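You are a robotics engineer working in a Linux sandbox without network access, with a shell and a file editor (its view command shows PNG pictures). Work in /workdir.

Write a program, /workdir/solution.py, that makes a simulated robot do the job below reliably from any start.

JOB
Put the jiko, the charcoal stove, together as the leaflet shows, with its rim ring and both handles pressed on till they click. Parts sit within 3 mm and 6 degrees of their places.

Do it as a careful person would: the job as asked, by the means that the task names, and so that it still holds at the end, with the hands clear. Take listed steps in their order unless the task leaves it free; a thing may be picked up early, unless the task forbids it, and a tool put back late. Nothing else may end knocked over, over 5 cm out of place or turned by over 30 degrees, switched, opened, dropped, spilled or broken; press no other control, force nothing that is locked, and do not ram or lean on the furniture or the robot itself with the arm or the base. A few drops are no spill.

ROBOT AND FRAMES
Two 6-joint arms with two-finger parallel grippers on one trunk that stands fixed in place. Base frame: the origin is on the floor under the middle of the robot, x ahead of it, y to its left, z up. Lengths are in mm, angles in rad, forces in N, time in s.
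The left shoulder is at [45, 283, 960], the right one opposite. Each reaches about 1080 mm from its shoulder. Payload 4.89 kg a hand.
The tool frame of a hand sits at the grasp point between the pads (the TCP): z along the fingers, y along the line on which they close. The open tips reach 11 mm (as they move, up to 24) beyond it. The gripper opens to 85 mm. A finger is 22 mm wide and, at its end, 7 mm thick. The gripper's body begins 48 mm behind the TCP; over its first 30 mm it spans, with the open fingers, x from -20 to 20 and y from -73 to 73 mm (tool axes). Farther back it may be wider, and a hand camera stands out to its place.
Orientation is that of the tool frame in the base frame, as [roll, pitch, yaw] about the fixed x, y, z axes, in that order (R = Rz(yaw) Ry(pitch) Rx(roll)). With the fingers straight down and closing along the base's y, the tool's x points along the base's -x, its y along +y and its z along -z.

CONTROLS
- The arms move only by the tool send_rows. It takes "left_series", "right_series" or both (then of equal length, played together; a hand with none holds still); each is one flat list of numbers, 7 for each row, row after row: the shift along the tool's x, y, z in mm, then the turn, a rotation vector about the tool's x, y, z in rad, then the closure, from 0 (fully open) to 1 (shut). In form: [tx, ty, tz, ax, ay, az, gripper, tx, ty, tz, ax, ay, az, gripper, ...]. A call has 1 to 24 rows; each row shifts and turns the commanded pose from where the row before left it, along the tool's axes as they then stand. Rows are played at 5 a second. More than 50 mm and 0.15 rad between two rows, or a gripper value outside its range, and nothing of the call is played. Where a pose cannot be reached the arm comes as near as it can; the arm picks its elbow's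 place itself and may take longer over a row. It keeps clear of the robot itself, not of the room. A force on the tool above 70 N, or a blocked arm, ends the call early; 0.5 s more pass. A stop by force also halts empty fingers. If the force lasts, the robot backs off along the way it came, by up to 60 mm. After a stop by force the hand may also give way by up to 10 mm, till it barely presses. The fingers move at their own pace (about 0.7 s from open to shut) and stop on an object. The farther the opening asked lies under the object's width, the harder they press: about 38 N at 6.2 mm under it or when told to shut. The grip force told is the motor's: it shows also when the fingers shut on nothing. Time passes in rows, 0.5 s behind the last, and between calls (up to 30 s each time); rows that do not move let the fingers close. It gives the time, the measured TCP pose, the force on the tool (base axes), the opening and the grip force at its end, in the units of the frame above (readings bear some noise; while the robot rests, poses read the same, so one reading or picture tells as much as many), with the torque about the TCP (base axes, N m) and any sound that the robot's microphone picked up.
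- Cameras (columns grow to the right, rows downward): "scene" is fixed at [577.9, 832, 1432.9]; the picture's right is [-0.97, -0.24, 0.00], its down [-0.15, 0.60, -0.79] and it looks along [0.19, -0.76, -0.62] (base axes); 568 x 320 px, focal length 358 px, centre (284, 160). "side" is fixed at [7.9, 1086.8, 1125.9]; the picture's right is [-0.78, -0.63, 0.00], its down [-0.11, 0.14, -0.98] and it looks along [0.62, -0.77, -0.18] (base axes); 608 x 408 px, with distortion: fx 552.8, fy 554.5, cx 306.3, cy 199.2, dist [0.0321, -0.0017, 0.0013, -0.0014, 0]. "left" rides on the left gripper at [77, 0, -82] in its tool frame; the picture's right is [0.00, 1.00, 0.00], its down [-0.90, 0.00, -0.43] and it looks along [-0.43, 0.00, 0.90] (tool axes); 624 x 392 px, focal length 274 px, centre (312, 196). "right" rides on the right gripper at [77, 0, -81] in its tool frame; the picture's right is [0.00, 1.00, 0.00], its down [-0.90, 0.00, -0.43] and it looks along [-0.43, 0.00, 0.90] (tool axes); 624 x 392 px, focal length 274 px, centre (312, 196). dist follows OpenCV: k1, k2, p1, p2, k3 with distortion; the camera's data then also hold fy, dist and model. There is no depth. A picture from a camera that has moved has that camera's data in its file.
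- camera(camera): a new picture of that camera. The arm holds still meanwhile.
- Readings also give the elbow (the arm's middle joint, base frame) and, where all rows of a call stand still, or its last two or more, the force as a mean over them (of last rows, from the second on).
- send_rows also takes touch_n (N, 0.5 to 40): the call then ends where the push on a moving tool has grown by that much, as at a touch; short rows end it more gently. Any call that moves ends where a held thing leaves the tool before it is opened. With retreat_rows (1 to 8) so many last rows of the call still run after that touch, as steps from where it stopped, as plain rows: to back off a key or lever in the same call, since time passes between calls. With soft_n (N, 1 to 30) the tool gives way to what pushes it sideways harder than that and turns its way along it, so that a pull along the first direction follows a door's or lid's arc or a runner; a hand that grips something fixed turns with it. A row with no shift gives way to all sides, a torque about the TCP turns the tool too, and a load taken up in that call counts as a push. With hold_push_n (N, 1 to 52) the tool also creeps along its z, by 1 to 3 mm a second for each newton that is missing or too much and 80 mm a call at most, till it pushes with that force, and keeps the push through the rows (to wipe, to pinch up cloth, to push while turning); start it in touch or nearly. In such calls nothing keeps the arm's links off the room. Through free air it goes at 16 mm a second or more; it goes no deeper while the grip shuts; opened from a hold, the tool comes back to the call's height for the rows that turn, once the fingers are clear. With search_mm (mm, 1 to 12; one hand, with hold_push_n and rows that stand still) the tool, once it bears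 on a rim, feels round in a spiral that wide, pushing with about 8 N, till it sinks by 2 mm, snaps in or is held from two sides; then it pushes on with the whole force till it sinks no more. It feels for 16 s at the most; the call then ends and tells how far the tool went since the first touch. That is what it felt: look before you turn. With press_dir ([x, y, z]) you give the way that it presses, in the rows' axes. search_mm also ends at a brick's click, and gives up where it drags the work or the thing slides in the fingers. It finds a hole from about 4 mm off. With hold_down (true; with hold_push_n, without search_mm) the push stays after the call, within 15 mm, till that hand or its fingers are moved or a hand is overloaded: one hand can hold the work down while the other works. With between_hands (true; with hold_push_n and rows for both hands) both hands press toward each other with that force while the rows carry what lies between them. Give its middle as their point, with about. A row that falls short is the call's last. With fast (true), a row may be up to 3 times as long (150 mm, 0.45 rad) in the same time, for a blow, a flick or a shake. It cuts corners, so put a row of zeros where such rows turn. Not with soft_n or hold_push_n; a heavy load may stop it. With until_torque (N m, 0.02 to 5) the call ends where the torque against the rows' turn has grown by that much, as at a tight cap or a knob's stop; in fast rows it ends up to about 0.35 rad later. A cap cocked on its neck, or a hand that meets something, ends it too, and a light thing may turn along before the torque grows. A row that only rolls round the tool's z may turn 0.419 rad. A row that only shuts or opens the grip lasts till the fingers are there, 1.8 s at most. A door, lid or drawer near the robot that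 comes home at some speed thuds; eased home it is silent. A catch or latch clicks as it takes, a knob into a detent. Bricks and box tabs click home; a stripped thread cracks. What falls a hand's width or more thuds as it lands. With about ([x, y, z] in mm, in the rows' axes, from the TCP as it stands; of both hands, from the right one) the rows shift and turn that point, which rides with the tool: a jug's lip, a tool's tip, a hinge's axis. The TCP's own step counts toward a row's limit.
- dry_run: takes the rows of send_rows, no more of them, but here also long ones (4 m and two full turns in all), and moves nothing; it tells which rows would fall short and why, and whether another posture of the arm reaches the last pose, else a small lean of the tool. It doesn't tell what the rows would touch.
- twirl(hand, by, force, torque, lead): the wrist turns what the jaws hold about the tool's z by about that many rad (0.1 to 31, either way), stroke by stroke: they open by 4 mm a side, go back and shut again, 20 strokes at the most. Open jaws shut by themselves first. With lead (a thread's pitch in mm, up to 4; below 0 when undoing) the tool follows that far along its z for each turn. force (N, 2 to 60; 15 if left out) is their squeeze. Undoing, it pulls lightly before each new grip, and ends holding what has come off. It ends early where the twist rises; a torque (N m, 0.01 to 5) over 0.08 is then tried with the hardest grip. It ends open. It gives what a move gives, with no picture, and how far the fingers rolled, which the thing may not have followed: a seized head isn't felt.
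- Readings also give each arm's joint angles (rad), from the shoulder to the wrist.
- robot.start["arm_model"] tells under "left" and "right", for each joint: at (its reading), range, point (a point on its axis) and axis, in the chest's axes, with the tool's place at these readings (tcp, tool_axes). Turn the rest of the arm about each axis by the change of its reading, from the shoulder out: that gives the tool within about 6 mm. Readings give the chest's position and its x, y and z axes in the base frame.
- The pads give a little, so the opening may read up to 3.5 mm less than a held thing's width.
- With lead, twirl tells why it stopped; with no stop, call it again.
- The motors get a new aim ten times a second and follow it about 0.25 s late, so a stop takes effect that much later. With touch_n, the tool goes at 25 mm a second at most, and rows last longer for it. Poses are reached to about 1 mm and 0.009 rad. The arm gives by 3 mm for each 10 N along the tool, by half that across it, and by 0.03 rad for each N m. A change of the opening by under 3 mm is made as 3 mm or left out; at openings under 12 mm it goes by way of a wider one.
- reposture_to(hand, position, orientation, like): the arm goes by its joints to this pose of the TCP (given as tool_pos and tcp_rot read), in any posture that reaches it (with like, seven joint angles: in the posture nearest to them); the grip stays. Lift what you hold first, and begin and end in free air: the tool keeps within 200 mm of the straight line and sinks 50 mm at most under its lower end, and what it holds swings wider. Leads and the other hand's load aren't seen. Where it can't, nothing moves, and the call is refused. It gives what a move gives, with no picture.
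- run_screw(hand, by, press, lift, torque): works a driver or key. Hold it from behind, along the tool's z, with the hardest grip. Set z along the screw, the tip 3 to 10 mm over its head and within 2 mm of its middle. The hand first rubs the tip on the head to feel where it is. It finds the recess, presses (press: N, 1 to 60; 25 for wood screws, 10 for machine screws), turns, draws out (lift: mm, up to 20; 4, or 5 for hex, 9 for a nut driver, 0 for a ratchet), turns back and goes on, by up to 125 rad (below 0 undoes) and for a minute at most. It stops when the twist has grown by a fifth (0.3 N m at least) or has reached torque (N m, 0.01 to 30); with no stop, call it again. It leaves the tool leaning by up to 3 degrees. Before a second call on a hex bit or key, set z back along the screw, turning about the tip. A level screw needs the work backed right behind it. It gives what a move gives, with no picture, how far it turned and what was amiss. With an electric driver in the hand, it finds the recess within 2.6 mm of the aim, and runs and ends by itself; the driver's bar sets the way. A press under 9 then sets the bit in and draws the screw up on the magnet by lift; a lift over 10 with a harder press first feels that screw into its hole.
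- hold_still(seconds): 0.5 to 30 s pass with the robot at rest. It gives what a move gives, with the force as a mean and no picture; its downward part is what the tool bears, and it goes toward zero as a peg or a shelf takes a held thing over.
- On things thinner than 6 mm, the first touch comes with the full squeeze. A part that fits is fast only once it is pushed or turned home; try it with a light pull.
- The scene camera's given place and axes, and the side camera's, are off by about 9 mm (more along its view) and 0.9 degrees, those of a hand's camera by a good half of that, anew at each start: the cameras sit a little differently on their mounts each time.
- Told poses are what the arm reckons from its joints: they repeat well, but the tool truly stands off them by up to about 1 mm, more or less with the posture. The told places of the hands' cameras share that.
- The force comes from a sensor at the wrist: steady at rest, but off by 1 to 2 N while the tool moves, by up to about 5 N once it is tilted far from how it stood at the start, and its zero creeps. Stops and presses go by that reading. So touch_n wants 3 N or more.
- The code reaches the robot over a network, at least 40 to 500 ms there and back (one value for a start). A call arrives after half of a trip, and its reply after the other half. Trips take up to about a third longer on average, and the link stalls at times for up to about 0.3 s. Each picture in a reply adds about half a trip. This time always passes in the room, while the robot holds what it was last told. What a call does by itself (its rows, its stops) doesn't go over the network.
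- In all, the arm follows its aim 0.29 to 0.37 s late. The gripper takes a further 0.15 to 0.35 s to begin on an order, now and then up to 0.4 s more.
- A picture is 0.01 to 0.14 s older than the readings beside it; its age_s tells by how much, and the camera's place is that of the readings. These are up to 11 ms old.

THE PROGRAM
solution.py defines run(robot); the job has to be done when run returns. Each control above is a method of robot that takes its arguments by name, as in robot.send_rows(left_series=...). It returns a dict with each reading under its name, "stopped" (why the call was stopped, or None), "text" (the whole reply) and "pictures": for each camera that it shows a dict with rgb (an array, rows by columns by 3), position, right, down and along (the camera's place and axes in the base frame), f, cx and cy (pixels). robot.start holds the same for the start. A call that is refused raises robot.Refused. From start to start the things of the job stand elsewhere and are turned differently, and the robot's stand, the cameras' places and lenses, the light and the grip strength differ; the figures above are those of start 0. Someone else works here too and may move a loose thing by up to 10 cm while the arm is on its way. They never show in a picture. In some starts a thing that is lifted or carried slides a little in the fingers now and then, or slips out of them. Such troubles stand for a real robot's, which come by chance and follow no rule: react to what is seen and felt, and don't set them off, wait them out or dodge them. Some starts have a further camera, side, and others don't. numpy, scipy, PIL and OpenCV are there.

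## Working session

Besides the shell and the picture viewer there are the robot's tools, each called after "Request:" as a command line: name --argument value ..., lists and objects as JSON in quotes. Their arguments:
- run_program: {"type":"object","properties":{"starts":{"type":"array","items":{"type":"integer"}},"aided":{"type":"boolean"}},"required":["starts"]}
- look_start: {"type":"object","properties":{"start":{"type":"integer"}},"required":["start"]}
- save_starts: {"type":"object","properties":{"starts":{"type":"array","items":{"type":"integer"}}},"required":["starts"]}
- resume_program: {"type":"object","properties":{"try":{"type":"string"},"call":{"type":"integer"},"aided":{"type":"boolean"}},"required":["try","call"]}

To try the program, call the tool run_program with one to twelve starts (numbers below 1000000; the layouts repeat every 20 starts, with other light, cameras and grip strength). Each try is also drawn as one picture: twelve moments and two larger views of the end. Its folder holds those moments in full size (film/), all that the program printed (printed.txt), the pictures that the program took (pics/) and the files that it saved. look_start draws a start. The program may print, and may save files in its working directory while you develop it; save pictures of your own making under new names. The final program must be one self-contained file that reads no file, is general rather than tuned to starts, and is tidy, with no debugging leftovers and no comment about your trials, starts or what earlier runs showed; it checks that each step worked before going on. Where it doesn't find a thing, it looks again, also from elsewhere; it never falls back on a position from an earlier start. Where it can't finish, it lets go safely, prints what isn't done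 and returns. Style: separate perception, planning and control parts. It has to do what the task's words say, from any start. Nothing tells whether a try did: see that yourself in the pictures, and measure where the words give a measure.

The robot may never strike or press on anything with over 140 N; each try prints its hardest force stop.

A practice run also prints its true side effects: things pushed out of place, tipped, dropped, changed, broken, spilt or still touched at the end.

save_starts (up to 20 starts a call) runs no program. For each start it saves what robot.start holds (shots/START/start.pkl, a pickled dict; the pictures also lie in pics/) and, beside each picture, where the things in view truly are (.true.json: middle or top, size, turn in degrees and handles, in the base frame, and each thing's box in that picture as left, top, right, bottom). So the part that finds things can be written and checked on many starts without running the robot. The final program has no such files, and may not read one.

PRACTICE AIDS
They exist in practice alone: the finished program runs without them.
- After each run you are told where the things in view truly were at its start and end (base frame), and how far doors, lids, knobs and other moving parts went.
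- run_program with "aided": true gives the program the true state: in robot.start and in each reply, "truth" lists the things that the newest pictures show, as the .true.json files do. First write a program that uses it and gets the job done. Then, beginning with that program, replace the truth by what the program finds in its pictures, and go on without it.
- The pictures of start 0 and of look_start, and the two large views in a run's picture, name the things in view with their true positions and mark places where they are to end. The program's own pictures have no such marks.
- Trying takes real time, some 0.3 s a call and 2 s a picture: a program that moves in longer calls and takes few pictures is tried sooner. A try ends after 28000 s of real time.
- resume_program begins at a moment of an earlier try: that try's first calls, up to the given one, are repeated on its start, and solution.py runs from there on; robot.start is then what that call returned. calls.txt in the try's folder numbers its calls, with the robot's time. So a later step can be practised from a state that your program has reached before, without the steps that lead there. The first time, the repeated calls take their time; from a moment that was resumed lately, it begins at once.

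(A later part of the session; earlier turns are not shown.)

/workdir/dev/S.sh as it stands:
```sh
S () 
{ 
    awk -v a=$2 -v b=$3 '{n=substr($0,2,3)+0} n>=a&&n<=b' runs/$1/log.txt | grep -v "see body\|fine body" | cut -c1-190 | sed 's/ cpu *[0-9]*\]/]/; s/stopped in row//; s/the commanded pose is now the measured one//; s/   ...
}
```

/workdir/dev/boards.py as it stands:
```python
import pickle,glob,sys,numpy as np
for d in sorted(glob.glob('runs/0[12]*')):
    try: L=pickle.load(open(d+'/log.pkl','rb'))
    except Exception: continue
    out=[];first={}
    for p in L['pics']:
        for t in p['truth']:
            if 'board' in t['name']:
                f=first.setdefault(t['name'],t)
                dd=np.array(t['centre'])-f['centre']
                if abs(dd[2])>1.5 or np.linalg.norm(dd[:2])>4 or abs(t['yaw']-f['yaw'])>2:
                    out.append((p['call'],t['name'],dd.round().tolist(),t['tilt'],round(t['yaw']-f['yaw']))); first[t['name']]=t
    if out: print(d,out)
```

Request:
run_program --starts '[296,297,298,299,300,301,302,303,304,305,306,307]' --aided true

```text
start 296: the program ran to its end; ended at 958 s after 489 calls; force stops 0; side effects: none; picture: runs/028_start296/film.png
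truly, at the start (base frame, mm): jiko body middle [925.0, 30.0, 799.0], turned -90.0 degrees; ash pan middle [860.0, -367.0, 768.0], turned -87.0 degrees; clay liner middle [873.0, -219.0, 786.0], turned -87.0 degrees; iron grate middle [679.0, -167.0, 764.0], turned -155.0 degrees; pot rest middle [698.0, 417.0, 781.0], turned -85.0 degrees; pot rest middle [705.0, 330.0, 781.0], turned -85.0 degrees; pot rest middle [713.0, 243.0, 781.0], turned -85.0 degrees; rim ring middle [866.0, 321.0, 763.0], turned -148.0 degrees; wooden handle middle [896.0, -473.0, 747.0], turned 32.0 degrees; wooden handle middle [714.0, -402.0, 756.0], turned 27.0 degrees; rim board middle [825.0, 344.0, 756.0], turned -85.0 degrees
truly, at the end (base frame, mm): jiko body middle [852.0, 60.0, 799.0], turned -90.0 degrees; ash pan middle [793.0, 60.0, 765.0], turned -90.0 degrees; clay liner middle [845.0, 61.0, 837.0], turned -53.0 degrees; iron grate middle [846.0, 60.0, 827.0], turned -139.0 degrees; pot rest middle [803.0, -13.0, 861.0], turned -121.0 degrees; pot rest middle [804.0, 134.0, 861.0], turned 120.0 degrees; pot rest middle [930.0, 59.0, 861.0], turned 0.0 degrees; rim ring middle [846.0, 60.0, 864.0], turned 172.0 degrees; wooden handle middle [846.0, 188.0, 844.0], turned 90.0 degrees; wooden handle middle [845.0, -68.0, 844.0], turned -90.0 degrees; rim board middle [825.0, 344.0, 756.0], turned -85.0 degrees
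412 the handle left the right hand

start 297: the program ran to its end; ended at 967 s after 497 calls; force stops 0; side effects: none; picture: runs/028_start297/film.png
truly, at the start (base frame, mm): jiko body middle [879.0, -103.0, 799.0], turned -90.0 degrees; ash pan middle [830.0, -545.0, 768.0], turned -91.0 degrees; clay liner middle [860.0, -392.0, 786.0], turned 82.0 degrees; iron grate middle [667.0, -272.0, 761.0], turned -158.0 degrees; pot rest middle [648.0, 281.0, 781.0], turned -90.0 degrees; pot rest middle [648.0, 194.0, 781.0], turned -90.0 degrees; pot rest middle [647.0, 107.0, 781.0], turned -90.0 degrees; rim ring middle [807.0, 230.0, 763.0], turned 33.0 degrees; wooden handle middle [630.0, -489.0, 755.0], turned -7.0 degrees; wooden handle middle [664.0, -591.0, 752.0], turned 81.0 degrees; rim board middle [768.0, 197.0, 756.0], turned -90.0 degrees; liner board middle [784.0, -444.0, 756.0], turned -91.0 degrees
truly, at the end (base frame, mm): jiko body middle [805.0, -99.0, 799.0], turned -91.0 degrees; ash pan middle [746.0, -99.0, 765.0], turned -91.0 degrees; clay liner middle [799.0, -99.0, 837.0], turned 114.0 degrees; iron grate middle [798.0, -99.0, 827.0], turned -144.0 degrees; pot rest middle [754.0, -172.0, 861.0], turned -120.0 degrees; pot rest middle [757.0, -25.0, 861.0], turned 120.0 degrees; pot rest middle [883.0, -100.0, 861.0], turned -1.0 degrees; rim ring middle [798.0, -99.0, 864.0], turned -10.0 degrees; wooden handle middle [797.0, -227.0, 844.0], turned -91.0 degrees; wooden handle middle [800.0, 29.0, 844.0], turned 90.0 degrees; liner board middle [784.0, -444.0, 756.0], turned -91.0 degrees
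77 the ash pan has shifted in the hand
430 the handle can't be seated as it is held

start 298: the program ran to its end; ended at 1088 s after 484 calls; force stops 0; side effects: none; picture: runs/028_start298/film.png
truly, at the start (base frame, mm): jiko body middle [802.0, -23.0, 799.0], turned -18.0 degrees; ash pan middle [820.0, -481.0, 767.0], turned -161.0 degrees; clay liner middle [832.0, -288.0, 786.0], turned -88.0 degrees; iron grate middle [681.0, -263.0, 764.0], turned -88.0 degrees; pot rest middle [677.0, 386.0, 781.0], turned -93.0 degrees; pot rest middle [673.0, 299.0, 781.0], turned -93.0 degrees; pot rest middle [668.0, 212.0, 781.0], turned -93.0 degrees; rim ring middle [831.0, 323.0, 763.0], turned -14.0 degrees; wooden handle middle [657.0, -510.0, 747.0], turned -108.0 degrees; wooden handle middle [647.0, -416.0, 756.0], turned 81.0 degrees; liner board middle [783.0, -335.0, 756.0], turned -88.0 degrees; rim board middle [793.0, 296.0, 756.0], turned -93.0 degrees
truly, at the end (base frame, mm): jiko body middle [801.0, -2.0, 799.0], turned -89.0 degrees; ash pan middle [741.0, -4.0, 765.0], turned -89.0 degrees; clay liner middle [794.0, -2.0, 837.0], turned -62.0 degrees; iron grate middle [793.0, -2.0, 827.0], turned -75.0 degrees; pot rest middle [753.0, -76.0, 861.0], turned -119.0 degrees; pot rest middle [750.0, 71.0, 861.0], turned 121.0 degrees; pot rest middle [880.0, 0.0, 861.0], turned 0.0 degrees; rim ring middle [794.0, -2.0, 864.0], turned -20.0 degrees; wooden handle middle [791.0, 126.0, 844.0], turned 92.0 degrees; wooden handle middle [796.0, -130.0, 844.0], turned -89.0 degrees; liner board middle [783.0, -335.0, 756.0], turned -88.0 degrees
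172 the rim ring was not gripped as meant

start 299: the program ran to its end; ended at 1024 s after 472 calls; force stops 0; side effects: none; picture: runs/028_start299/film.png
truly, at the start (base frame, mm): jiko body middle [942.0, -77.0, 799.0], turned -88.0 degrees; ash pan middle [877.0, -478.0, 768.0], turned -91.0 degrees; clay liner middle [880.0, -335.0, 786.0], turned -90.0 degrees; iron grate middle [683.0, -210.0, 761.0], turned -133.0 degrees; pot rest middle [705.0, 326.0, 781.0], turned -84.0 degrees; pot rest middle [714.0, 239.0, 781.0], turned -84.0 degrees; pot rest middle [723.0, 153.0, 781.0], turned -84.0 degrees; rim ring middle [862.0, 282.0, 763.0], turned -163.0 degrees; wooden handle middle [712.0, -574.0, 747.0], turned -141.0 degrees; wooden handle middle [825.0, -530.0, 768.0], turned -88.0 degrees; rim board middle [833.0, 255.0, 756.0], turned -84.0 degrees; liner board middle [830.0, -380.0, 756.0], turned -90.0 degrees
truly, at the end (base frame, mm): jiko body middle [854.0, -39.0, 799.0], turned -91.0 degrees; ash pan middle [795.0, -40.0, 765.0], turned -91.0 degrees; clay liner middle [849.0, -38.0, 837.0], turned -61.0 degrees; iron grate middle [848.0, -39.0, 827.0], turned -133.0 degrees; pot rest middle [804.0, -113.0, 861.0], turned -121.0 degrees; pot rest middle [806.0, 35.0, 861.0], turned 120.0 degrees; pot rest middle [933.0, -39.0, 861.0], turned -2.0 degrees; rim ring middle [848.0, -39.0, 864.0], turned 174.0 degrees; wooden handle middle [849.0, 89.0, 844.0], turned 90.0 degrees; wooden handle middle [846.0, -167.0, 844.0], turned -90.0 degrees; liner board middle [830.0, -380.0, 756.0], turned -90.0 degrees

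start 300: the program ran to its end; ended at 890 s after 470 calls; force stops 0; side effects: none; picture: runs/028_start300/film.png
truly, at the start (base frame, mm): jiko body middle [911.0, 14.0, 799.0], turned -89.0 degrees; ash pan middle [718.0, -479.0, 759.0], turned -65.0 degrees; clay liner middle [880.0, -235.0, 786.0], turned -90.0 degrees; iron grate middle [690.0, -181.0, 764.0], turned -5.0 degrees; pot rest middle [709.0, 440.0, 781.0], turned -89.0 degrees; pot rest middle [711.0, 353.0, 781.0], turned -89.0 degrees; pot rest middle [712.0, 266.0, 781.0], turned -89.0 degrees; rim ring middle [872.0, 321.0, 763.0], turned 108.0 degrees; wooden handle middle [889.0, -379.0, 756.0], turned 81.0 degrees; wooden handle middle [862.0, -475.0, 747.0], turned -7.0 degrees; liner board middle [830.0, -280.0, 756.0], turned -90.0 degrees; rim board middle [831.0, 358.0, 756.0], turned -89.0 degrees
truly, at the end (base frame, mm): jiko body middle [856.0, 41.0, 799.0], turned -82.0 degrees; ash pan middle [797.0, 32.0, 765.0], turned -82.0 degrees; clay liner middle [849.0, 41.0, 837.0], turned -68.0 degrees; iron grate middle [849.0, 39.0, 827.0], turned 1.0 degrees; pot rest middle [818.0, -39.0, 861.0], turned -112.0 degrees; pot rest middle [798.0, 107.0, 861.0], turned 129.0 degrees; pot rest middle [933.0, 51.0, 861.0], turned 8.0 degrees; rim ring middle [849.0, 40.0, 864.0], turned 75.0 degrees; wooden handle middle [867.0, -87.0, 844.0], turned 97.0 degrees; wooden handle middle [832.0, 167.0, 844.0], turned -82.0 degrees; rim board middle [831.0, 358.0, 756.0], turned -89.0 degrees
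31 the body has been moved
244 the pot rest has shifted
249 the body has been moved

start 301: the program ran to its end; ended at 958 s after 453 calls; force stops 0; side effects: none; picture: runs/028_start301/film.png
truly, at the start (base frame, mm): jiko body middle [776.0, 44.0, 799.0], turned -97.0 degrees; ash pan middle [850.0, -442.0, 766.0], turned -160.0 degrees; clay liner middle [817.0, -228.0, 786.0], turned -85.0 degrees; iron grate middle [665.0, -211.0, 764.0], turned -85.0 degrees; pot rest middle [651.0, 431.0, 781.0], turned -83.0 degrees; pot rest middle [661.0, 344.0, 781.0], turned -83.0 degrees; pot rest middle [671.0, 258.0, 781.0], turned -83.0 degrees; rim ring middle [789.0, 420.0, 763.0], turned 0.0 degrees; wooden handle middle [629.0, -308.0, 756.0], turned 110.0 degrees; wooden handle middle [719.0, -381.0, 756.0], turned -70.0 degrees; liner board middle [771.0, -278.0, 756.0], turned -85.0 degrees; rim board middle [780.0, 362.0, 756.0], turned -83.0 degrees
truly, at the end (base frame, mm): jiko body middle [776.0, 44.0, 799.0], turned -97.0 degrees; ash pan middle [717.0, 50.0, 765.0], turned -97.0 degrees; clay liner middle [771.0, 45.0, 837.0], turned -59.0 degrees; iron grate middle [768.0, 46.0, 827.0], turned -72.0 degrees; pot rest middle [718.0, -23.0, 861.0], turned -126.0 degrees; pot rest middle [735.0, 123.0, 861.0], turned 113.0 degrees; pot rest middle [853.0, 35.0, 861.0], turned -7.0 degrees; rim ring middle [769.0, 45.0, 864.0], turned 24.0 degrees; wooden handle middle [754.0, -82.0, 844.0], turned 83.0 degrees; wooden handle middle [784.0, 172.0, 844.0], turned -97.0 degrees; rim board middle [780.0, 362.0, 756.0], turned -83.0 degrees
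395 the handle left the right hand

start 302: the program ran to its end; ended at 936 s after 461 calls; force stops 0; side effects: none; picture: runs/028_start302/film.png
truly, at the start (base frame, mm): jiko body middle [910.0, -50.0, 799.0], turned -87.0 degrees; ash pan middle [878.0, -478.0, 768.0], turned -91.0 degrees; clay liner middle [880.0, -335.0, 786.0], turned -90.0 degrees; iron grate middle [686.0, -274.0, 764.0], turned 169.0 degrees; pot rest middle [719.0, 344.0, 781.0], turned -93.0 degrees; pot rest middle [714.0, 257.0, 781.0], turned -93.0 degrees; pot rest middle [709.0, 171.0, 781.0], turned -93.0 degrees; rim ring middle [875.0, 325.0, 763.0], turned 24.0 degrees; wooden handle middle [744.0, -529.0, 754.0], turned 131.0 degrees; wooden handle middle [826.0, -542.0, 752.0], turned 92.0 degrees; rim board middle [834.0, 253.0, 756.0], turned -93.0 degrees; liner board middle [830.0, -380.0, 756.0], turned -90.0 degrees
truly, at the end (base frame, mm): jiko body middle [856.0, -40.0, 799.0], turned -91.0 degrees; ash pan middle [797.0, -40.0, 765.0], turned -91.0 degrees; clay liner middle [850.0, -39.0, 837.0], turned -54.0 degrees; iron grate middle [850.0, -41.0, 827.0], turned -168.0 degrees; pot rest middle [807.0, -113.0, 861.0], turned -121.0 degrees; pot rest middle [808.0, 34.0, 861.0], turned 119.0 degrees; pot rest middle [934.0, -41.0, 861.0], turned -1.0 degrees; rim ring middle [850.0, -40.0, 864.0], turned 2.0 degrees; wooden handle middle [848.0, -168.0, 844.0], turned -90.0 degrees; wooden handle middle [851.0, 88.0, 844.0], turned 89.0 degrees; liner board middle [830.0, -380.0, 756.0], turned -90.0 degrees

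start 303: the program ran to its end; ended at 1019 s after 488 calls; force stops 0; side effects: none; picture: runs/028_start303/film.png
truly, at the start (base frame, mm): jiko body middle [875.0, -73.0, 799.0], turned -90.0 degrees; ash pan middle [845.0, -528.0, 767.0], turned 70.0 degrees; clay liner middle [850.0, -349.0, 786.0], turned 94.0 degrees; iron grate middle [680.0, -305.0, 764.0], turned -90.0 degrees; pot rest middle [644.0, 344.0, 781.0], turned -84.0 degrees; pot rest middle [653.0, 258.0, 781.0], turned -84.0 degrees; pot rest middle [663.0, 171.0, 781.0], turned -84.0 degrees; rim ring middle [821.0, 297.0, 763.0], turned 44.0 degrees; wooden handle middle [645.0, -441.0, 756.0], turned 148.0 degrees; wooden handle middle [672.0, -571.0, 747.0], turned 4.0 degrees; rim board middle [772.0, 275.0, 756.0], turned -84.0 degrees; liner board middle [780.0, -380.0, 756.0], turned -90.0 degrees
truly, at the end (base frame, mm): jiko body middle [805.0, -20.0, 799.0], turned -91.0 degrees; ash pan middle [745.0, -20.0, 765.0], turned -91.0 degrees; clay liner middle [798.0, -20.0, 837.0], turned 125.0 degrees; iron grate middle [798.0, -20.0, 827.0], turned -63.0 degrees; pot rest middle [755.0, -94.0, 861.0], turned -121.0 degrees; pot rest middle [755.0, 54.0, 861.0], turned 119.0 degrees; pot rest middle [883.0, -21.0, 861.0], turned -1.0 degrees; rim ring middle [798.0, -20.0, 864.0], turned 5.0 degrees; wooden handle middle [797.0, -148.0, 844.0], turned 91.0 degrees; wooden handle middle [799.0, 108.0, 844.0], turned -91.0 degrees; liner board middle [780.0, -380.0, 756.0], turned -90.0 degrees
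286 the pot rest left the left hand

start 304: the program ran to its end; ended at 1026 s after 482 calls; force stops 0; side effects: none; picture: runs/028_start304/film.png
truly, at the start (base frame, mm): jiko body middle [862.0, -25.0, 799.0], turned -90.0 degrees; ash pan middle [828.0, -430.0, 768.0], turned -90.0 degrees; clay liner middle [830.0, -285.0, 786.0], turned -90.0 degrees; iron grate middle [651.0, -172.0, 762.0], turned -144.0 degrees; pot rest middle [667.0, 380.0, 781.0], turned -94.0 degrees; pot rest middle [661.0, 293.0, 781.0], turned -94.0 degrees; pot rest middle [655.0, 206.0, 781.0], turned -94.0 degrees; rim ring middle [828.0, 235.0, 763.0], turned -5.0 degrees; wooden handle middle [804.0, -522.0, 747.0], turned 150.0 degrees; wooden handle middle [657.0, -370.0, 780.0], turned -168.0 degrees; rim board middle [781.0, 288.0, 756.0], turned -94.0 degrees
truly, at the end (base frame, mm): jiko body middle [805.0, 3.0, 799.0], turned -91.0 degrees; ash pan middle [745.0, 4.0, 765.0], turned -91.0 degrees; clay liner middle [799.0, 3.0, 837.0], turned -56.0 degrees; iron grate middle [798.0, 4.0, 827.0], turned -137.0 degrees; pot rest middle [755.0, -70.0, 861.0], turned -121.0 degrees; pot rest middle [757.0, 77.0, 861.0], turned 119.0 degrees; pot rest middle [883.0, 1.0, 861.0], turned -1.0 degrees; rim ring middle [798.0, 3.0, 864.0], turned -5.0 degrees; wooden handle middle [800.0, 131.0, 844.0], turned -91.0 degrees; wooden handle middle [796.0, -125.0, 844.0], turned -91.0 degrees; liner board middle [780.0, -330.0, 756.0], turned -90.0 degrees

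start 305: the program ran to its end; ended at 894 s after 460 calls; force stops 0; side effects: none; picture: runs/028_start305/film.png
truly, at the start (base frame, mm): jiko body middle [871.0, 36.0, 799.0], turned -3.0 degrees; ash pan middle [878.0, -380.0, 768.0], turned -90.0 degrees; clay liner middle [880.0, -235.0, 786.0], turned -90.0 degrees; iron grate middle [706.0, -190.0, 764.0], turned 176.0 degrees; pot rest middle [710.0, 419.0, 781.0], turned -92.0 degrees; pot rest middle [706.0, 332.0, 781.0], turned -92.0 degrees; pot rest middle [703.0, 245.0, 781.0], turned -92.0 degrees; rim ring middle [872.0, 284.0, 763.0], turned 173.0 degrees; wooden handle middle [792.0, -450.0, 750.0], turned -140.0 degrees; wooden handle middle [745.0, -346.0, 756.0], turned 14.0 degrees; rim board middle [827.0, 330.0, 756.0], turned -92.0 degrees; liner board middle [830.0, -280.0, 756.0], turned -90.0 degrees
truly, at the end (base frame, mm): jiko body middle [853.0, 41.0, 799.0], turned -91.0 degrees; ash pan middle [794.0, 41.0, 765.0], turned -91.0 degrees; clay liner middle [846.0, 42.0, 837.0], turned -63.0 degrees; iron grate middle [847.0, 42.0, 827.0], turned -167.0 degrees; pot rest middle [803.0, -32.0, 861.0], turned -121.0 degrees; pot rest middle [806.0, 116.0, 861.0], turned 119.0 degrees; pot rest middle [932.0, 39.0, 861.0], turned -1.0 degrees; rim ring middle [846.0, 41.0, 864.0], turned 140.0 degrees; wooden handle middle [849.0, 169.0, 844.0], turned -91.0 degrees; wooden handle middle [844.0, -87.0, 844.0], turned 89.0 degrees

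start 306: the program ran to its end; ended at 902 s after 443 calls; force stops 0; side effects: none; picture: runs/028_start306/film.png
truly, at the start (base frame, mm): jiko body middle [848.0, 36.0, 799.0], turned 8.0 degrees; ash pan middle [891.0, -375.0, 768.0], turned -89.0 degrees; clay liner middle [892.0, -230.0, 786.0], turned -89.0 degrees; iron grate middle [713.0, -183.0, 764.0], turned -69.0 degrees; pot rest middle [698.0, 432.0, 781.0], turned -92.0 degrees; pot rest middle [695.0, 345.0, 781.0], turned -92.0 degrees; pot rest middle [693.0, 258.0, 781.0], turned -92.0 degrees; rim ring middle [859.0, 319.0, 763.0], turned -53.0 degrees; wooden handle middle [714.0, -433.0, 752.0], turned -67.0 degrees; wooden handle middle [867.0, -463.0, 747.0], turned 109.0 degrees; rim board middle [815.0, 345.0, 756.0], turned -92.0 degrees; liner board middle [842.0, -275.0, 756.0], turned -89.0 degrees
truly, at the end (base frame, mm): jiko body middle [855.0, 39.0, 799.0], turned -89.0 degrees; ash pan middle [795.0, 39.0, 765.0], turned -89.0 degrees; clay liner middle [849.0, 39.0, 837.0], turned -66.0 degrees; iron grate middle [847.0, 39.0, 827.0], turned -81.0 degrees; pot rest middle [806.0, -35.0, 861.0], turned -120.0 degrees; pot rest middle [805.0, 112.0, 861.0], turned 121.0 degrees; pot rest middle [933.0, 41.0, 861.0], turned -1.0 degrees; rim ring middle [848.0, 39.0, 864.0], turned -56.0 degrees; wooden handle middle [850.0, -89.0, 844.0], turned -89.0 degrees; wooden handle middle [846.0, 167.0, 844.0], turned -90.0 degrees; rim board middle [816.0, 345.0, 756.0], turned -92.0 degrees
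168 the rim ring has been moved

start 307: the program ran to its end; ended at 967 s after 471 calls; force stops 0; side effects: none; picture: runs/028_start307/film.png
truly, at the start (base frame, mm): jiko body middle [930.0, -110.0, 799.0], turned -93.0 degrees; ash pan middle [887.0, -601.0, 765.0], turned -18.0 degrees; clay liner middle [891.0, -386.0, 786.0], turned -91.0 degrees; iron grate middle [719.0, -276.0, 763.0], turned -155.0 degrees; pot rest middle [720.0, 274.0, 781.0], turned -91.0 degrees; pot rest middle [718.0, 187.0, 781.0], turned -91.0 degrees; pot rest middle [715.0, 100.0, 781.0], turned -91.0 degrees; rim ring middle [905.0, 198.0, 763.0], turned -79.0 degrees; wooden handle middle [688.0, -580.0, 752.0], turned -74.0 degrees; wooden handle middle [758.0, -480.0, 756.0], turned 168.0 degrees; rim board middle [838.0, 187.0, 756.0], turned -91.0 degrees
truly, at the end (base frame, mm): jiko body middle [854.0, -99.0, 799.0], turned -90.0 degrees; ash pan middle [794.0, -99.0, 765.0], turned -90.0 degrees; clay liner middle [848.0, -99.0, 837.0], turned -63.0 degrees; iron grate middle [847.0, -99.0, 827.0], turned -144.0 degrees; pot rest middle [803.0, -172.0, 861.0], turned -118.0 degrees; pot rest middle [806.0, -25.0, 861.0], turned 120.0 degrees; pot rest middle [933.0, -99.0, 861.0], turned 0.0 degrees; rim ring middle [847.0, -99.0, 864.0], turned -105.0 degrees; wooden handle middle [848.0, 29.0, 844.0], turned -90.0 degrees; wooden handle middle [846.0, -227.0, 844.0], turned 88.0 degrees; liner board middle [840.0, -430.0, 756.0], turned -91.0 degrees
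```

```bash
cd /workdir; python dev/fin.py 028; python dev/boards.py; grep -h "drawn" runs/028_*/log.txt | sed 's/.*drawn //' | awk '{k=$1" "$2; gsub(/[\[\]]/," "); print k, $NF}' | sort | awk '{a[$1" "$2]=a[$1" "$2]" "$3} END{for(k in a) print k":"a[k]}'; grep -h "draw_out standing True" runs/028_*/log.txt | sed 's/.*lean //' | awk '{printf "%s ",$1}'; echo; grep -c snap runs/028_*/log.txt; grep -l pop runs/028_*/log.txt; . dev/S.sh; S 028_start300 20 45; echo ...; S 028_start300 236 275
```

```text
028_start296   pan(-0.0,1.0,0|0) line(-1.0,-0.5,0|0) grat(0.0,0.5,0|0) ring(0.0,0.5,0|0) rest(-0.6,-0.0,0|0) rest(-0.4,1.0,0|0) rest(1.0,-0.5,0|0) hand(0.2,0.5,0|0) hand(-0.2,-0.5,0|0)
028_start297   pan(1.0,1.5,0|0) line(0.0,1.0,0|0) grat(0.1,-0.0,0|0) ring(0.1,-0.0,0|0) rest(0.2,-0.3,0|1) rest(0.4,0.2,0|0) rest(-0.4,-0.0,0|0) hand(-0.1,1.2,0|0) hand(0.2,-0.3,0|0)
028_start298   pan(1.0,0.4,0|0) line(-0.1,-0.0,0|0) grat(-0.1,-1.0,0|0) ring(-0.1,-0.0,0|0) rest(-0.4,0.2,0|0) rest(-0.2,-0.3,0|0) rest(-0.6,1.0,0|2) hand(0.1,-0.8,0|0) hand(-0.2,-0.3,0|0)
028_start299   pan(2.0,1.0,0|0) line(-1.0,1.4,0|0) grat(0.1,0.5,0|0) ring(0.1,0.5,0|0) rest(1.2,0.2,0|0) rest(0.4,-0.3,0|0) rest(-1.4,0.4,0|2) hand(0.3,-0.8,0|0) hand(-0.1,0.7,0|0)
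028_start300   pan(0.7,0.8,0|0) line(-1.0,0.1,0|0) grat(1.0,-0.2,0|0) ring(0.0,-0.1,0|0) rest(0.3,0.7,0|0) rest(0.2,1.2,0|0) rest(0.8,-0.4,0|0) hand(0.1,0.1,0|0) hand(0.1,0.8,0|0)
028_start301   pan(1.3,1.2,0|0) line(-0.3,1.9,0|0) grat(-0.9,-1.2,0|0) ring(-0.1,-0.1,0|0) rest(0.0,0.1,0|0) rest(0.3,-0.8,0|0) rest(-0.4,-0.5,0|0) hand(-0.4,0.5,0|0) hand(0.2,-0.7,0|0)
028_start302   pan(1.0,1.0,0|0) line(-0.9,0.4,0|0) grat(1.1,0.5,0|0) ring(0.1,0.5,0|0) rest(0.2,1.2,0|0) rest(0.4,-0.3,0|0) rest(-0.4,-0.5,0|0) hand(-0.1,0.7,0|0) hand(0.3,-0.8,0|0)
028_start303   pan(1.0,0.5,0|0) line(0.1,-0.0,0|0) grat(0.1,-0.0,0|0) ring(0.1,-0.0,0|0) rest(1.2,0.7,0|0) rest(0.4,-1.8,0|2) rest(-0.4,-0.0,0|0) hand(-0.1,1.2,0|0) hand(0.3,-1.3,0|0)
028_start304   pan(-0.0,0.4,0|0) line(0.0,1.0,0|0) grat(-0.9,-0.1,0|0) ring(0.1,-0.0,0|0) rest(0.2,0.7,0|0) rest(0.4,0.2,0|0) rest(0.6,-0.0,0|0) hand(0.2,-0.3,0|0) hand(-0.1,0.2,0|0)
028_start305   pan(1.0,1.5,0|0) line(-0.9,-0.1,0|0) grat(-1.0,0.9,0|0) ring(0.1,-0.0,0|0) rest(0.2,0.7,0|0) rest(-0.6,1.1,0|0) rest(0.6,1.0,0|0) hand(0.2,0.7,0|0) hand(-0.1,0.2,0|0)
028_start306   pan(-1.0,0.5,0|0) line(-0.0,1.0,0|0) grat(-0.1,-1.0,0|0) ring(-0.1,-0.0,0|0) rest(-0.4,-0.8,0|0) rest(-0.2,0.7,0|0) rest(-0.6,-0.0,0|0) hand(-0.2,-0.3,0|0) hand(0.1,0.2,0|0)
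028_start307   pan(-0.0,0.5,0|0) line(0.0,1.0,0|0) grat(-0.0,-0.0,0|0) ring(-0.0,-0.0,0|0) rest(-0.6,-1.5,0|0) rest(-0.4,1.5,0|0) rest(0.0,1.0,0|2) hand(0.2,1.0,0|0) hand(-0.2,-1.0,0|0)
runs/022_start286 [(304, 'rim board', [-2.0, 4.0, 27.0], 8, 0), (308, 'rim board', [-37.0, -11.0, -27.0], 0, -7)]
pot rest: -0.4 -0.6 -0.8 -0.9 -0.9 -0.9 -0.9 -1. -1.1 -1.1 -1.1 -1.1 -1.1 -1.2 -1.2 -1.2 -1.2 -1.3 -1.3 -1.4 -1.4 -1.4 -1.4 -1.4 -1.5 -1.5 -1.5 -1.6 -1.7 -1.7 -1.8 -1.8 -1.8 -1.8 -1.9 -2.
clay liner: -6.4 -6.7 -6.8 -6.8 -6.9 -7. -7.1 -7.2 -7.3 -7.3 -7.3 -7.6
handle stood: -0.3 -0.5 -0.7 -0.7 -0.8 -0.8 -0.8 -0.8 -0.9 -0.9 -1. -1. -1. -1. -1.2 -1.2 -1.3 -1.3 -1.4 -1.4 -1.4 -1.5 -1.6 -1.6 -1.6 -1.7 -1.7
rim ring: -1.6 -1.7 -2. -2.2 -2.2 -2.4 -2.4 -2.6 -2.6 -2.7 -2.7 -2.9
ash pan: -0.7 -1.1 -1.2 -1.5 -1.8 -1.9 -2. -2. -2.1 -2.1 -2.2 -2.8
grate stood: -3.7 -3.7 -3.8 -3.9 -4. -4.1 -4.2 -4.2 -4.2 -4.4 -4.9 -5.
3.0 3.2 2.8 3.2 2.9 3.0 3.0 2.8 3.2 2.9 3.2 3.0 2.9 3.3 2.6 3.1 3.0 2.7 3.0 2.8 2.8 2.6 3.4 3.9 2.9 2.9 3.4 3.1 3.0 3.0 3.7 4.0 3.5 4.0 3.0 3.1 2.7 
runs/028_start296/log.txt:3
runs/028_start297/log.txt:3
runs/028_start298/log.txt:3
runs/028_start299/log.txt:3
runs/028_start300/log.txt:3
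runs/028_start301/log.txt:3
runs/028_start302/log.txt:3
runs/028_start303/log.txt:3
runs/028_start304/log.txt:3
runs/028_start305/log.txt:3
runs/028_start306/log.txt:3
runs/028_start307/log.txt:3
[ 26 40s] found body 1278/0.84 err [ 2.7 -0.7 1.3] yaw 0 tilt 0/0
[ 26 40s] found clay liner 917/0.88 err [0.7 0.2 0.1] yaw 0 tilt 0/0
[ 26 40s] found grate 347/0.95 err [ 0. 0.7 -2.8] yaw 0 tilt 0/0
[ 26 40s] found rim ring 599/0.89 err [ 0.5 0. -0.1] yaw 0 tilt 0/0
[ 26 40s] found liner board 741/0.93 err [ 1. -0.8 -0.7] yaw -0 tilt 0/0
[ 26 40s] found rim board 683/0.91 err [-0. 0.5 -0.4] yaw 0 tilt 0/0
[ 26 40s] found ash pan 359/0.85 err [-1.2 -0.2 -1.2] yaw -0 tilt 1/0
[ 26 40s] found pot rest 97/0.89 err [ 0.5 0.2 -1.1] yaw -0 tilt 2/1
[ 26 40s] found pot rest 90/0.91 err [-0. 0.1 -1.2] yaw -0 tilt 2/1
[ 26 40s] found pot rest 89/0.89 err [ 0.5 -0.8 -1.3] yaw -0 tilt 3/1
[ 26 40s] found handle 108/0.93 err [ 0.9 1. -2.2] yaw 4 tilt 81/81
[ 26 40s] found handle 99/0.84 err [ 0.5 0.3 -2.4] yaw 174 tilt 80/81
[ 26 40s] stand_body ========
[ 26 40s] close_in body w3 pt[-86.2 -15.2 107.8] l [887.3 105.2 859.5] lean 21 slack 0.57 | w3 pt[ 86.2 15.2 107.8] r [919.3 -76.6 859.1] lean 26 slack 0.52
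[ 31 73s] SETBACK the body has been moved
[ 31 73s] recover 
[ 31 73s] stand_body ========
[ 31 73s] close_in body w3 pt[-86.2 15.2 107.8] l [957.6 163.2 859.1] lean 26 slack 0.36 | w3 pt[ 86.2 -15.2 107.8] r [909.5 -15.1 859.5] lean 21 slack 0.28
[ 42 91s] widths [4.0, 4.0] [array([ 0.3, -0.9, 0.3]), array([-0.1, 1.7, -0.3])]
[ 44 96s] let_go l [848.5 131.4 859.1] F[-6. -2.5 -2.6] w4.0 r [845.6 -50.8 860.5] F[-2.7 2. 2.4] w4.0
...
[236 462s] drawn pot rest stood True F [ 0.2 -0.1 -0.9]
[237 462s] see pot rest 12/0.69 22/0.67 moved 25.0mm 4.9d err [ 0.3 -16.5 -20. ] yaw -1 tilt 5/1
[237 462s] insert l [941.7 53.6 915.3] lean 25 slack 0.32
[237 462s] aim 
[244 480s] see pot rest -3/0.34 67/0.89 moved 24.8mm 5.1d err [ 1.3 1.5 -0.6] yaw 0 tilt 5/5
[244 480s] fine pot rest moved 1.1mm 0.2d err [ 1.5 0.7 -1.2] yaw 0 tilt 5/5 
[244 480s] SETBACK the pot rest has shifted
[244 480s] recover 
[244 480s] fill ======== pot rest 4
[244 480s] insert l [952.9 54.9 897. ] lean 30 slack 0.39
[244 480s] aim 
[249 489s] SETBACK the body has been moved
[249 489s] recover 
[249 489s] find_body 
[256 503s] fill ======== pot rest 4
[256 503s] insert l [951.6 55.5 897. ] lean 30 slack 0.40
[256 503s] aim 
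[260 511s] see pot rest 74/0.92 moved 0.8mm 0.4d err [ 0.7 1.1 -0.2] yaw 0 tilt 0/0
[260 511s] fine pot rest moved 0.7mm 0.0d err [ 0.9 0.5 -0.7] yaw 0 tilt 0/0 
[267 517s] see pot rest 93/0.89 moved 1.3mm 1.7d err [-0.1 1.3 -0.3] yaw -1 tilt 1/0
[267 517s] fine pot rest moved 2.1mm 2.1d err [-0.1 -0.7 -0.6] yaw -1 tilt 1/0 
[271 522s] aimed [953.2 54.2 920.4] remaining 23.6
[272 525s] 12 (left hand): TOUCH | heard None l [952.7 53.8 897.8] F[ 0.8 -0.4 2.6] w7.9
[272 525s] let_go l [952.7 53.8 897.8] F[ 0.8 -0.4 2.6] w7.9 remaining 1.0
[275 532s] check 
```

```bash
cd /workdir; . dev/S.sh; S 028_start297 70 90; echo ...; S 028_start297 400 450
```

```text
[ 73 150s] see ash pan 53/0.35 53/0.35 moved 0.0mm 0.0d err [-0.2 0.8 -0.5] yaw 0 tilt 0/1
[ 77 159s] see ash pan 221/0.82 moved 1.7mm 1.0d err [-1.1 -0.1 0.4] yaw -1 tilt 0/1
[ 77 159s] SETBACK the ash pan has shifted in the hand
[ 77 159s] recover 
[ 77 159s] fill ======== ash pan 0
[ 77 159s] insert r [675.2 -97.5 781.5] lean 1 slack 0.91
[ 77 159s] aim 
[ 83 172s] see ash pan 85/0.80 moved 1.2mm 1.4d err [-0.6 1.3 1.6] yaw 0 tilt 1/1
[ 83 172s] fine ash pan moved 1.1mm 0.8d err [0.4 1.7 1.3] yaw 1 tilt 2/1 
...
[403 787s] clicked True
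[403 787s] let_go l [ 785.2 -227.6 876.7] F[ 1.3 -0.5 6.2] w19.9 remaining -0.4
[406 795s] check 
[410 799s] see handle 111/0.87 moved 0.5mm 0.3d err [-0.4 -0.6 0.2] yaw 0 tilt 0/0
[410 799s] fine handle moved 0.3mm 0.1d err [-0.2 -0.7 0.5] yaw 0 tilt 0/0 SEAT 0.5mm 0.3d [-0.1 0.5 0.2]
[410 799s] fill ======== handle 8
[414 806s] see handle 130/0.88 moved 0.9mm 1.9d err [ 0.6 0.4 -0.3] yaw 175 tilt 70/70
[414 806s] close_in handle w79 pt[0. 0. 0.] r [ 668.2 -566.6 768.3] lean 25 slack 0.70
[417 813s] see handle 43/0.87 moved 0.6mm 1.5d err [0.8 0.3 0.2] yaw 179 tilt 70/70
[417 813s] fine handle moved 0.6mm 1.2d err [0.8 0.1 0.2] yaw 179 tilt 70/70 
[423 823s] widths [80.0] [array([-0.6, 0.3, -0.1])]
[423 823s] draw_out standing False lean 70.0 F [-0.1 -0.1 -0.2]
[424 826s] drawn handle stood False F [ 0. -0.3 -1.4]
[425 826s] see handle 34/0.86 moved 4.6mm 10.2d err [ 0.8 -0.4 -4.6] yaw 180 tilt 60/71
[425 826s] hand_over 
[425 826s] set_down 
[427 832s] 14 (right hand): TOUCH | heard None r [ 699.3 -568.2 769.2] F[0.2 0.4 0.9] w80.0
[427 832s] let_go r [ 699.3 -568.2 769.2] F[0.2 0.4 0.9] w80.0
[430 839s] SETBACK the handle can't be seated as it is held
[430 839s] recover 
[430 839s] fill ======== handle 8
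[434 845s] see handle 158/0.92 moved 3.0mm 11.0d err [ 0.1 0.5 -1.4] yaw 177 tilt 70/70
[434 845s] close_in handle w79 pt[0. 0. 0.] r [ 697.8 -572.7 768.1] lean 5 slack 0.73
[436 849s] see handle 64/0.87 moved 2.5mm 1.0d err [ 0.4 -1.4 -3. ] yaw 179 tilt 71/70
[436 849s] fine handle moved 1.9mm 0.2d err [ 0.4 -1.2 -2.1] yaw 177 tilt 71/70 
[439 856s] widths [80.0] [array([ 0.8, 0.1, -0.5])]
[439 856s] draw_out standing False lean 70.5 F [ 0.6 -0.5 -0.2]
[440 858s] drawn handle stood False F [ 0. -0.5 -1.5]
[441 858s] see handle 56/0.93 moved 0.7mm 0.6d err [ 0.4 -1.3 -1.5] yaw 179 tilt 71/70
[441 858s] hand_over 
[442 862s] close_in handle w20 pt[0. 0. 0.] l [ 678.8 -333.7 890.2] lean 73 slack 0.35
[445 866s] see handle 104/0.92 moved 0.7mm 1.0d err [ 0.3 -0.7 -1. ] yaw 180 tilt 42/42
[445 866s] fine handle moved 1.1mm 0.1d err [ 1. -0.8 -0.2] yaw 180 tilt 42/42 
```

```bash
cd /workdir; cat > dev/jumps.py <<'E'
import re,glob,numpy as np
rows=[]
for f in sorted(glob.glob('runs/0[12][0-9]_*/log.txt')):
    if int(f[5:8])<14: continue
    for l in open(f):
        m=re.search(r'\[ *(\d+).*see (.{10}) *(-?\d+)/([\d.]+) (-?\d+)/([\d.]+) moved ([\d.]+)mm ([\d.]+)d err \[(.*?)\] yaw (-?\d+) tilt (\d+)/(\d+)',l)
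        if m and float(m[4])>0.5:
            e=np.linalg.norm([float(x) for x in m[9].split()])
            rows.append((float(m[6])-float(m[4]),f[5:17],m[1],m[2],m[3],m[4],m[5],m[6],m[7],m[8],round(e,1),m[11],m[12]))
print(len(rows))
for r in sorted(rows):
    if r[10]>3.5 or float(r[8])>5: print('%.2f'%r[0],*r[1:])
E
python dev/jumps.py
```

```text
235
-0.56 015_start206 640 pot rest   32 0.70 -60 0.14 2.6 2.3 4.6 2 0
-0.31 015_start206 410 pot rest   15 0.68 -10 0.37 3.0 2.0 4.1 42 43
-0.16 015_start204 467 pot rest   34 0.66 10 0.50 2.9 2.5 11.1 1 0
-0.13 015_start206 416 pot rest   51 0.68 7 0.55 12.6 2.0 2.9 43 43
-0.08 015_start204 353 pot rest   40 0.71 17 0.63 1.0 0.2 6.4 0 1
-0.05 015_start206 392 pot rest   5 0.59 0 0.54 3.8 1.8 3.8 45 43
-0.03 017_start240 217 pot rest   31 0.90 43 0.87 6.0 2.6 5.9 4 3
-0.02 015_start206 439 pot rest   38 0.70 51 0.68 11.8 5.0 10.1 5 3
-0.02 028_start300 237 pot rest   12 0.69 22 0.67 25.0 4.9 25.9 5 1
-0.01 015_start206 319 pot rest   40 0.65 39 0.64 5.9 7.2 3.8 7 3
-0.01 015_start206 423 pot rest   28 0.61 8 0.60 15.4 11.5 1.8 43 43
-0.01 022_start286 428 pot rest   60 0.78 57 0.77 14.1 25.1 1.9 3 3
0.00 015_start208 63 ash pan    287 0.61 286 0.61 5.2 178.5 4.5 179 0
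0.00 018_start264 65 ash pan    177 0.78 176 0.78 9.4 2.0 1.9 1 0
0.00 022_start286 421 pot rest   42 0.72 39 0.72 12.3 23.7 12.5 25 3
0.01 015_start203 293 pot rest   54 0.67 56 0.68 4.3 6.5 3.6 6 3
0.01 017_start241 53 ash pan    152 0.80 178 0.81 3.0 1.6 3.6 1 1
0.01 022_start288 234 pot rest   36 0.94 66 0.95 4.1 2.5 5.0 4 3
0.02 016_start236 60 ash pan    55 0.76 91 0.78 3.1 1.0 4.5 0 1
0.02 018_start264 79 ash pan    37 0.61 51 0.63 1.9 1.0 3.8 1 1
0.02 021_start275 123 clay liner 258 0.77 319 0.79 5.3 1.7 2.0 2 2
0.03 015_start204 318 pot rest   20 0.65 20 0.68 16.7 7.9 19.0 5 3
0.03 015_start204 347 pot rest   42 0.61 38 0.64 1.6 0.7 5.6 1 1
0.04 015_start208 298 pot rest   19 0.70 20 0.74 12.1 13.7 12.6 11 3
0.05 015_start204 324 pot rest   9 0.53 22 0.58 19.3 11.2 4.5 9 8
0.05 016_start232 306 pot rest   22 0.83 37 0.88 4.3 2.6 4.8 2 3
0.06 021_start280 355 handle     47 0.86 66 0.92 0.8 2.9 4.3 80 81
0.07 015_start206 67 ash pan    -2 0.58 17 0.65 1.2 1.0 3.9 1 1
0.08 015_start207 60 ash pan    31 0.64 14 0.72 0.8 0.4 4.0 6 6
0.08 022_start286 518 handle     46 0.78 66 0.86 3.6 3.3 5.2 82 82
0.08 022_start287 331 handle     45 0.81 69 0.89 5.0 0.9 6.9 81 81
0.10 015_start206 382 pot rest   68 0.66 34 0.76 12.1 6.2 2.3 44 43
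0.11 015_start207 356 pot rest   30 0.71 22 0.82 2.1 4.8 4.9 5 0
0.11 022_start290 270 pot rest   12 0.70 22 0.81 9.1 1.7 1.8 5 4
0.12 018_start261 297 pot rest   16 0.71 30 0.83 6.1 0.4 5.3 3 3
0.13 015_start206 378 pot rest   18 0.72 34 0.85 11.6 6.0 13.1 37 43
0.14 015_start208 67 ash pan    187 0.56 166 0.70 1.6 1.1 4.6 179 0
0.14 022_start290 69 ash pan    18 0.56 29 0.70 1.9 0.4 4.3 0 1
0.15 016_start236 297 pot rest   12 0.68 20 0.83 4.1 1.3 4.5 2 3
0.16 017_start241 308 pot rest   13 0.68 21 0.84 11.3 3.8 11.9 2 3
0.18 018_start264 255 pot rest   14 0.70 56 0.88 10.8 7.8 0.7 8 8
0.19 018_start267 238 pot rest   6 0.67 32 0.86 12.7 4.2 0.2 4 4
0.21 028_start301 131 grate      23 0.69 120 0.90 7.2 1.8 0.9 0 0
0.24 015_start206 419 pot rest   12 0.63 36 0.87 15.3 10.8 16.5 32 43
0.24 017_start241 47 ash pan    18 0.62 183 0.86 7.3 5.0 2.5 5 5
0.25 015_start205 413 handle     32 0.61 126 0.86 28.0 51.7 1.4 83 81
0.25 018_start268 268 body       7 0.67 21 0.92 4.9 0.4 5.8 0 0
0.26 016_start222 60 ash pan    -0 0.59 13 0.85 6.3 3.7 2.2 3 4
0.29 016_start224 144 grate      20 0.62 125 0.91 7.8 2.7 0.7 0 0
0.30 022_start286 304 pot rest   2 0.56 23 0.86 14.8 8.9 14.6 6 2
0.30 019_start268 15 body       2 0.61 21 0.91 6.3 0.4 6.8 0 0
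0.31 017_start252 456 handle     26 0.61 92 0.92 63.1 177.5 0.6 83 81
0.33 022_start291 333 pot rest   16 0.60 115 0.93 11.1 2.8 0.6 3 3
0.36 016_start237 63 ash pan    6 0.52 84 0.88 4.0 3.2 3.7 3 4
0.43 015_start213 343 pot rest   -5 0.52 105 0.95 7.7 3.1 1.7 3 3
```

```bash
cd /workdir; sed -i 's/if m and float(m\[4\])>0.5:/if m and 16<=int(m[5])<=30 and int(m[5])>int(m[3]):/; s/if r\[10\]>3.5 or float(r\[8\])>5: //' dev/jumps.py; python dev/jumps.py | sort -k9 -n | awk '{print}' | cut -c1-100
```

```text
21
0.09 016_start230 279 body       16 0.79 25 0.88 0.3 0.2 1.0 0 0
0.05 015_start204 324 pot rest   9 0.53 22 0.58 19.3 11.2 4.5 9 8
0.07 015_start206 67 ash pan    -2 0.58 17 0.65 1.2 1.0 3.9 1 1
-0.02 028_start300 237 pot rest   12 0.69 22 0.67 25.0 4.9 25.9 5 1
0.58 015_start207 393 pot rest   -82 0.09 26 0.67 105.3 127.5 109.7 99 43
0.14 022_start290 69 ash pan    18 0.56 29 0.70 1.9 0.4 4.3 0 1
0.04 015_start208 298 pot rest   19 0.70 20 0.74 12.1 13.7 12.6 11 3
0.06 015_start204 467 ash pan    15 0.68 25 0.74 2.1 0.9 2.3 1 0
0.14 016_start232 58 ash pan    21 0.62 29 0.76 1.2 0.4 1.7 6 5
0.11 022_start290 270 pot rest   12 0.70 22 0.81 9.1 1.7 1.8 5 4
0.12 018_start261 297 pot rest   16 0.71 30 0.83 6.1 0.4 5.3 3 3
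0.15 016_start236 297 pot rest   12 0.68 20 0.83 4.1 1.3 4.5 2 3
0.12 015_start205 333 pot rest   21 0.72 29 0.84 1.4 4.1 2.9 2 5
0.15 018_start262 264 pot rest   9 0.69 24 0.84 3.5 1.7 0.9 2 2
0.16 017_start241 308 pot rest   13 0.68 21 0.84 11.3 3.8 11.9 2 3
0.30 022_start286 304 pot rest   2 0.56 23 0.86 14.8 8.9 14.6 6 2
0.58 017_start251 324 pot rest   -45 0.30 23 0.88 205.2 167.5 44.1 32 90
0.02 028_start306 306 pot rest   18 0.89 29 0.91 0.8 1.8 0.6 3 3
0.15 017_start242 365 handle     8 0.56 23 0.71 1.8 2.1 1.3 2 3
0.25 018_start268 268 body       7 0.67 21 0.92 4.9 0.4 5.8 0 0
0.30 019_start268 15 body       2 0.61 21 0.91 6.3 0.4 6.8 0 0
```

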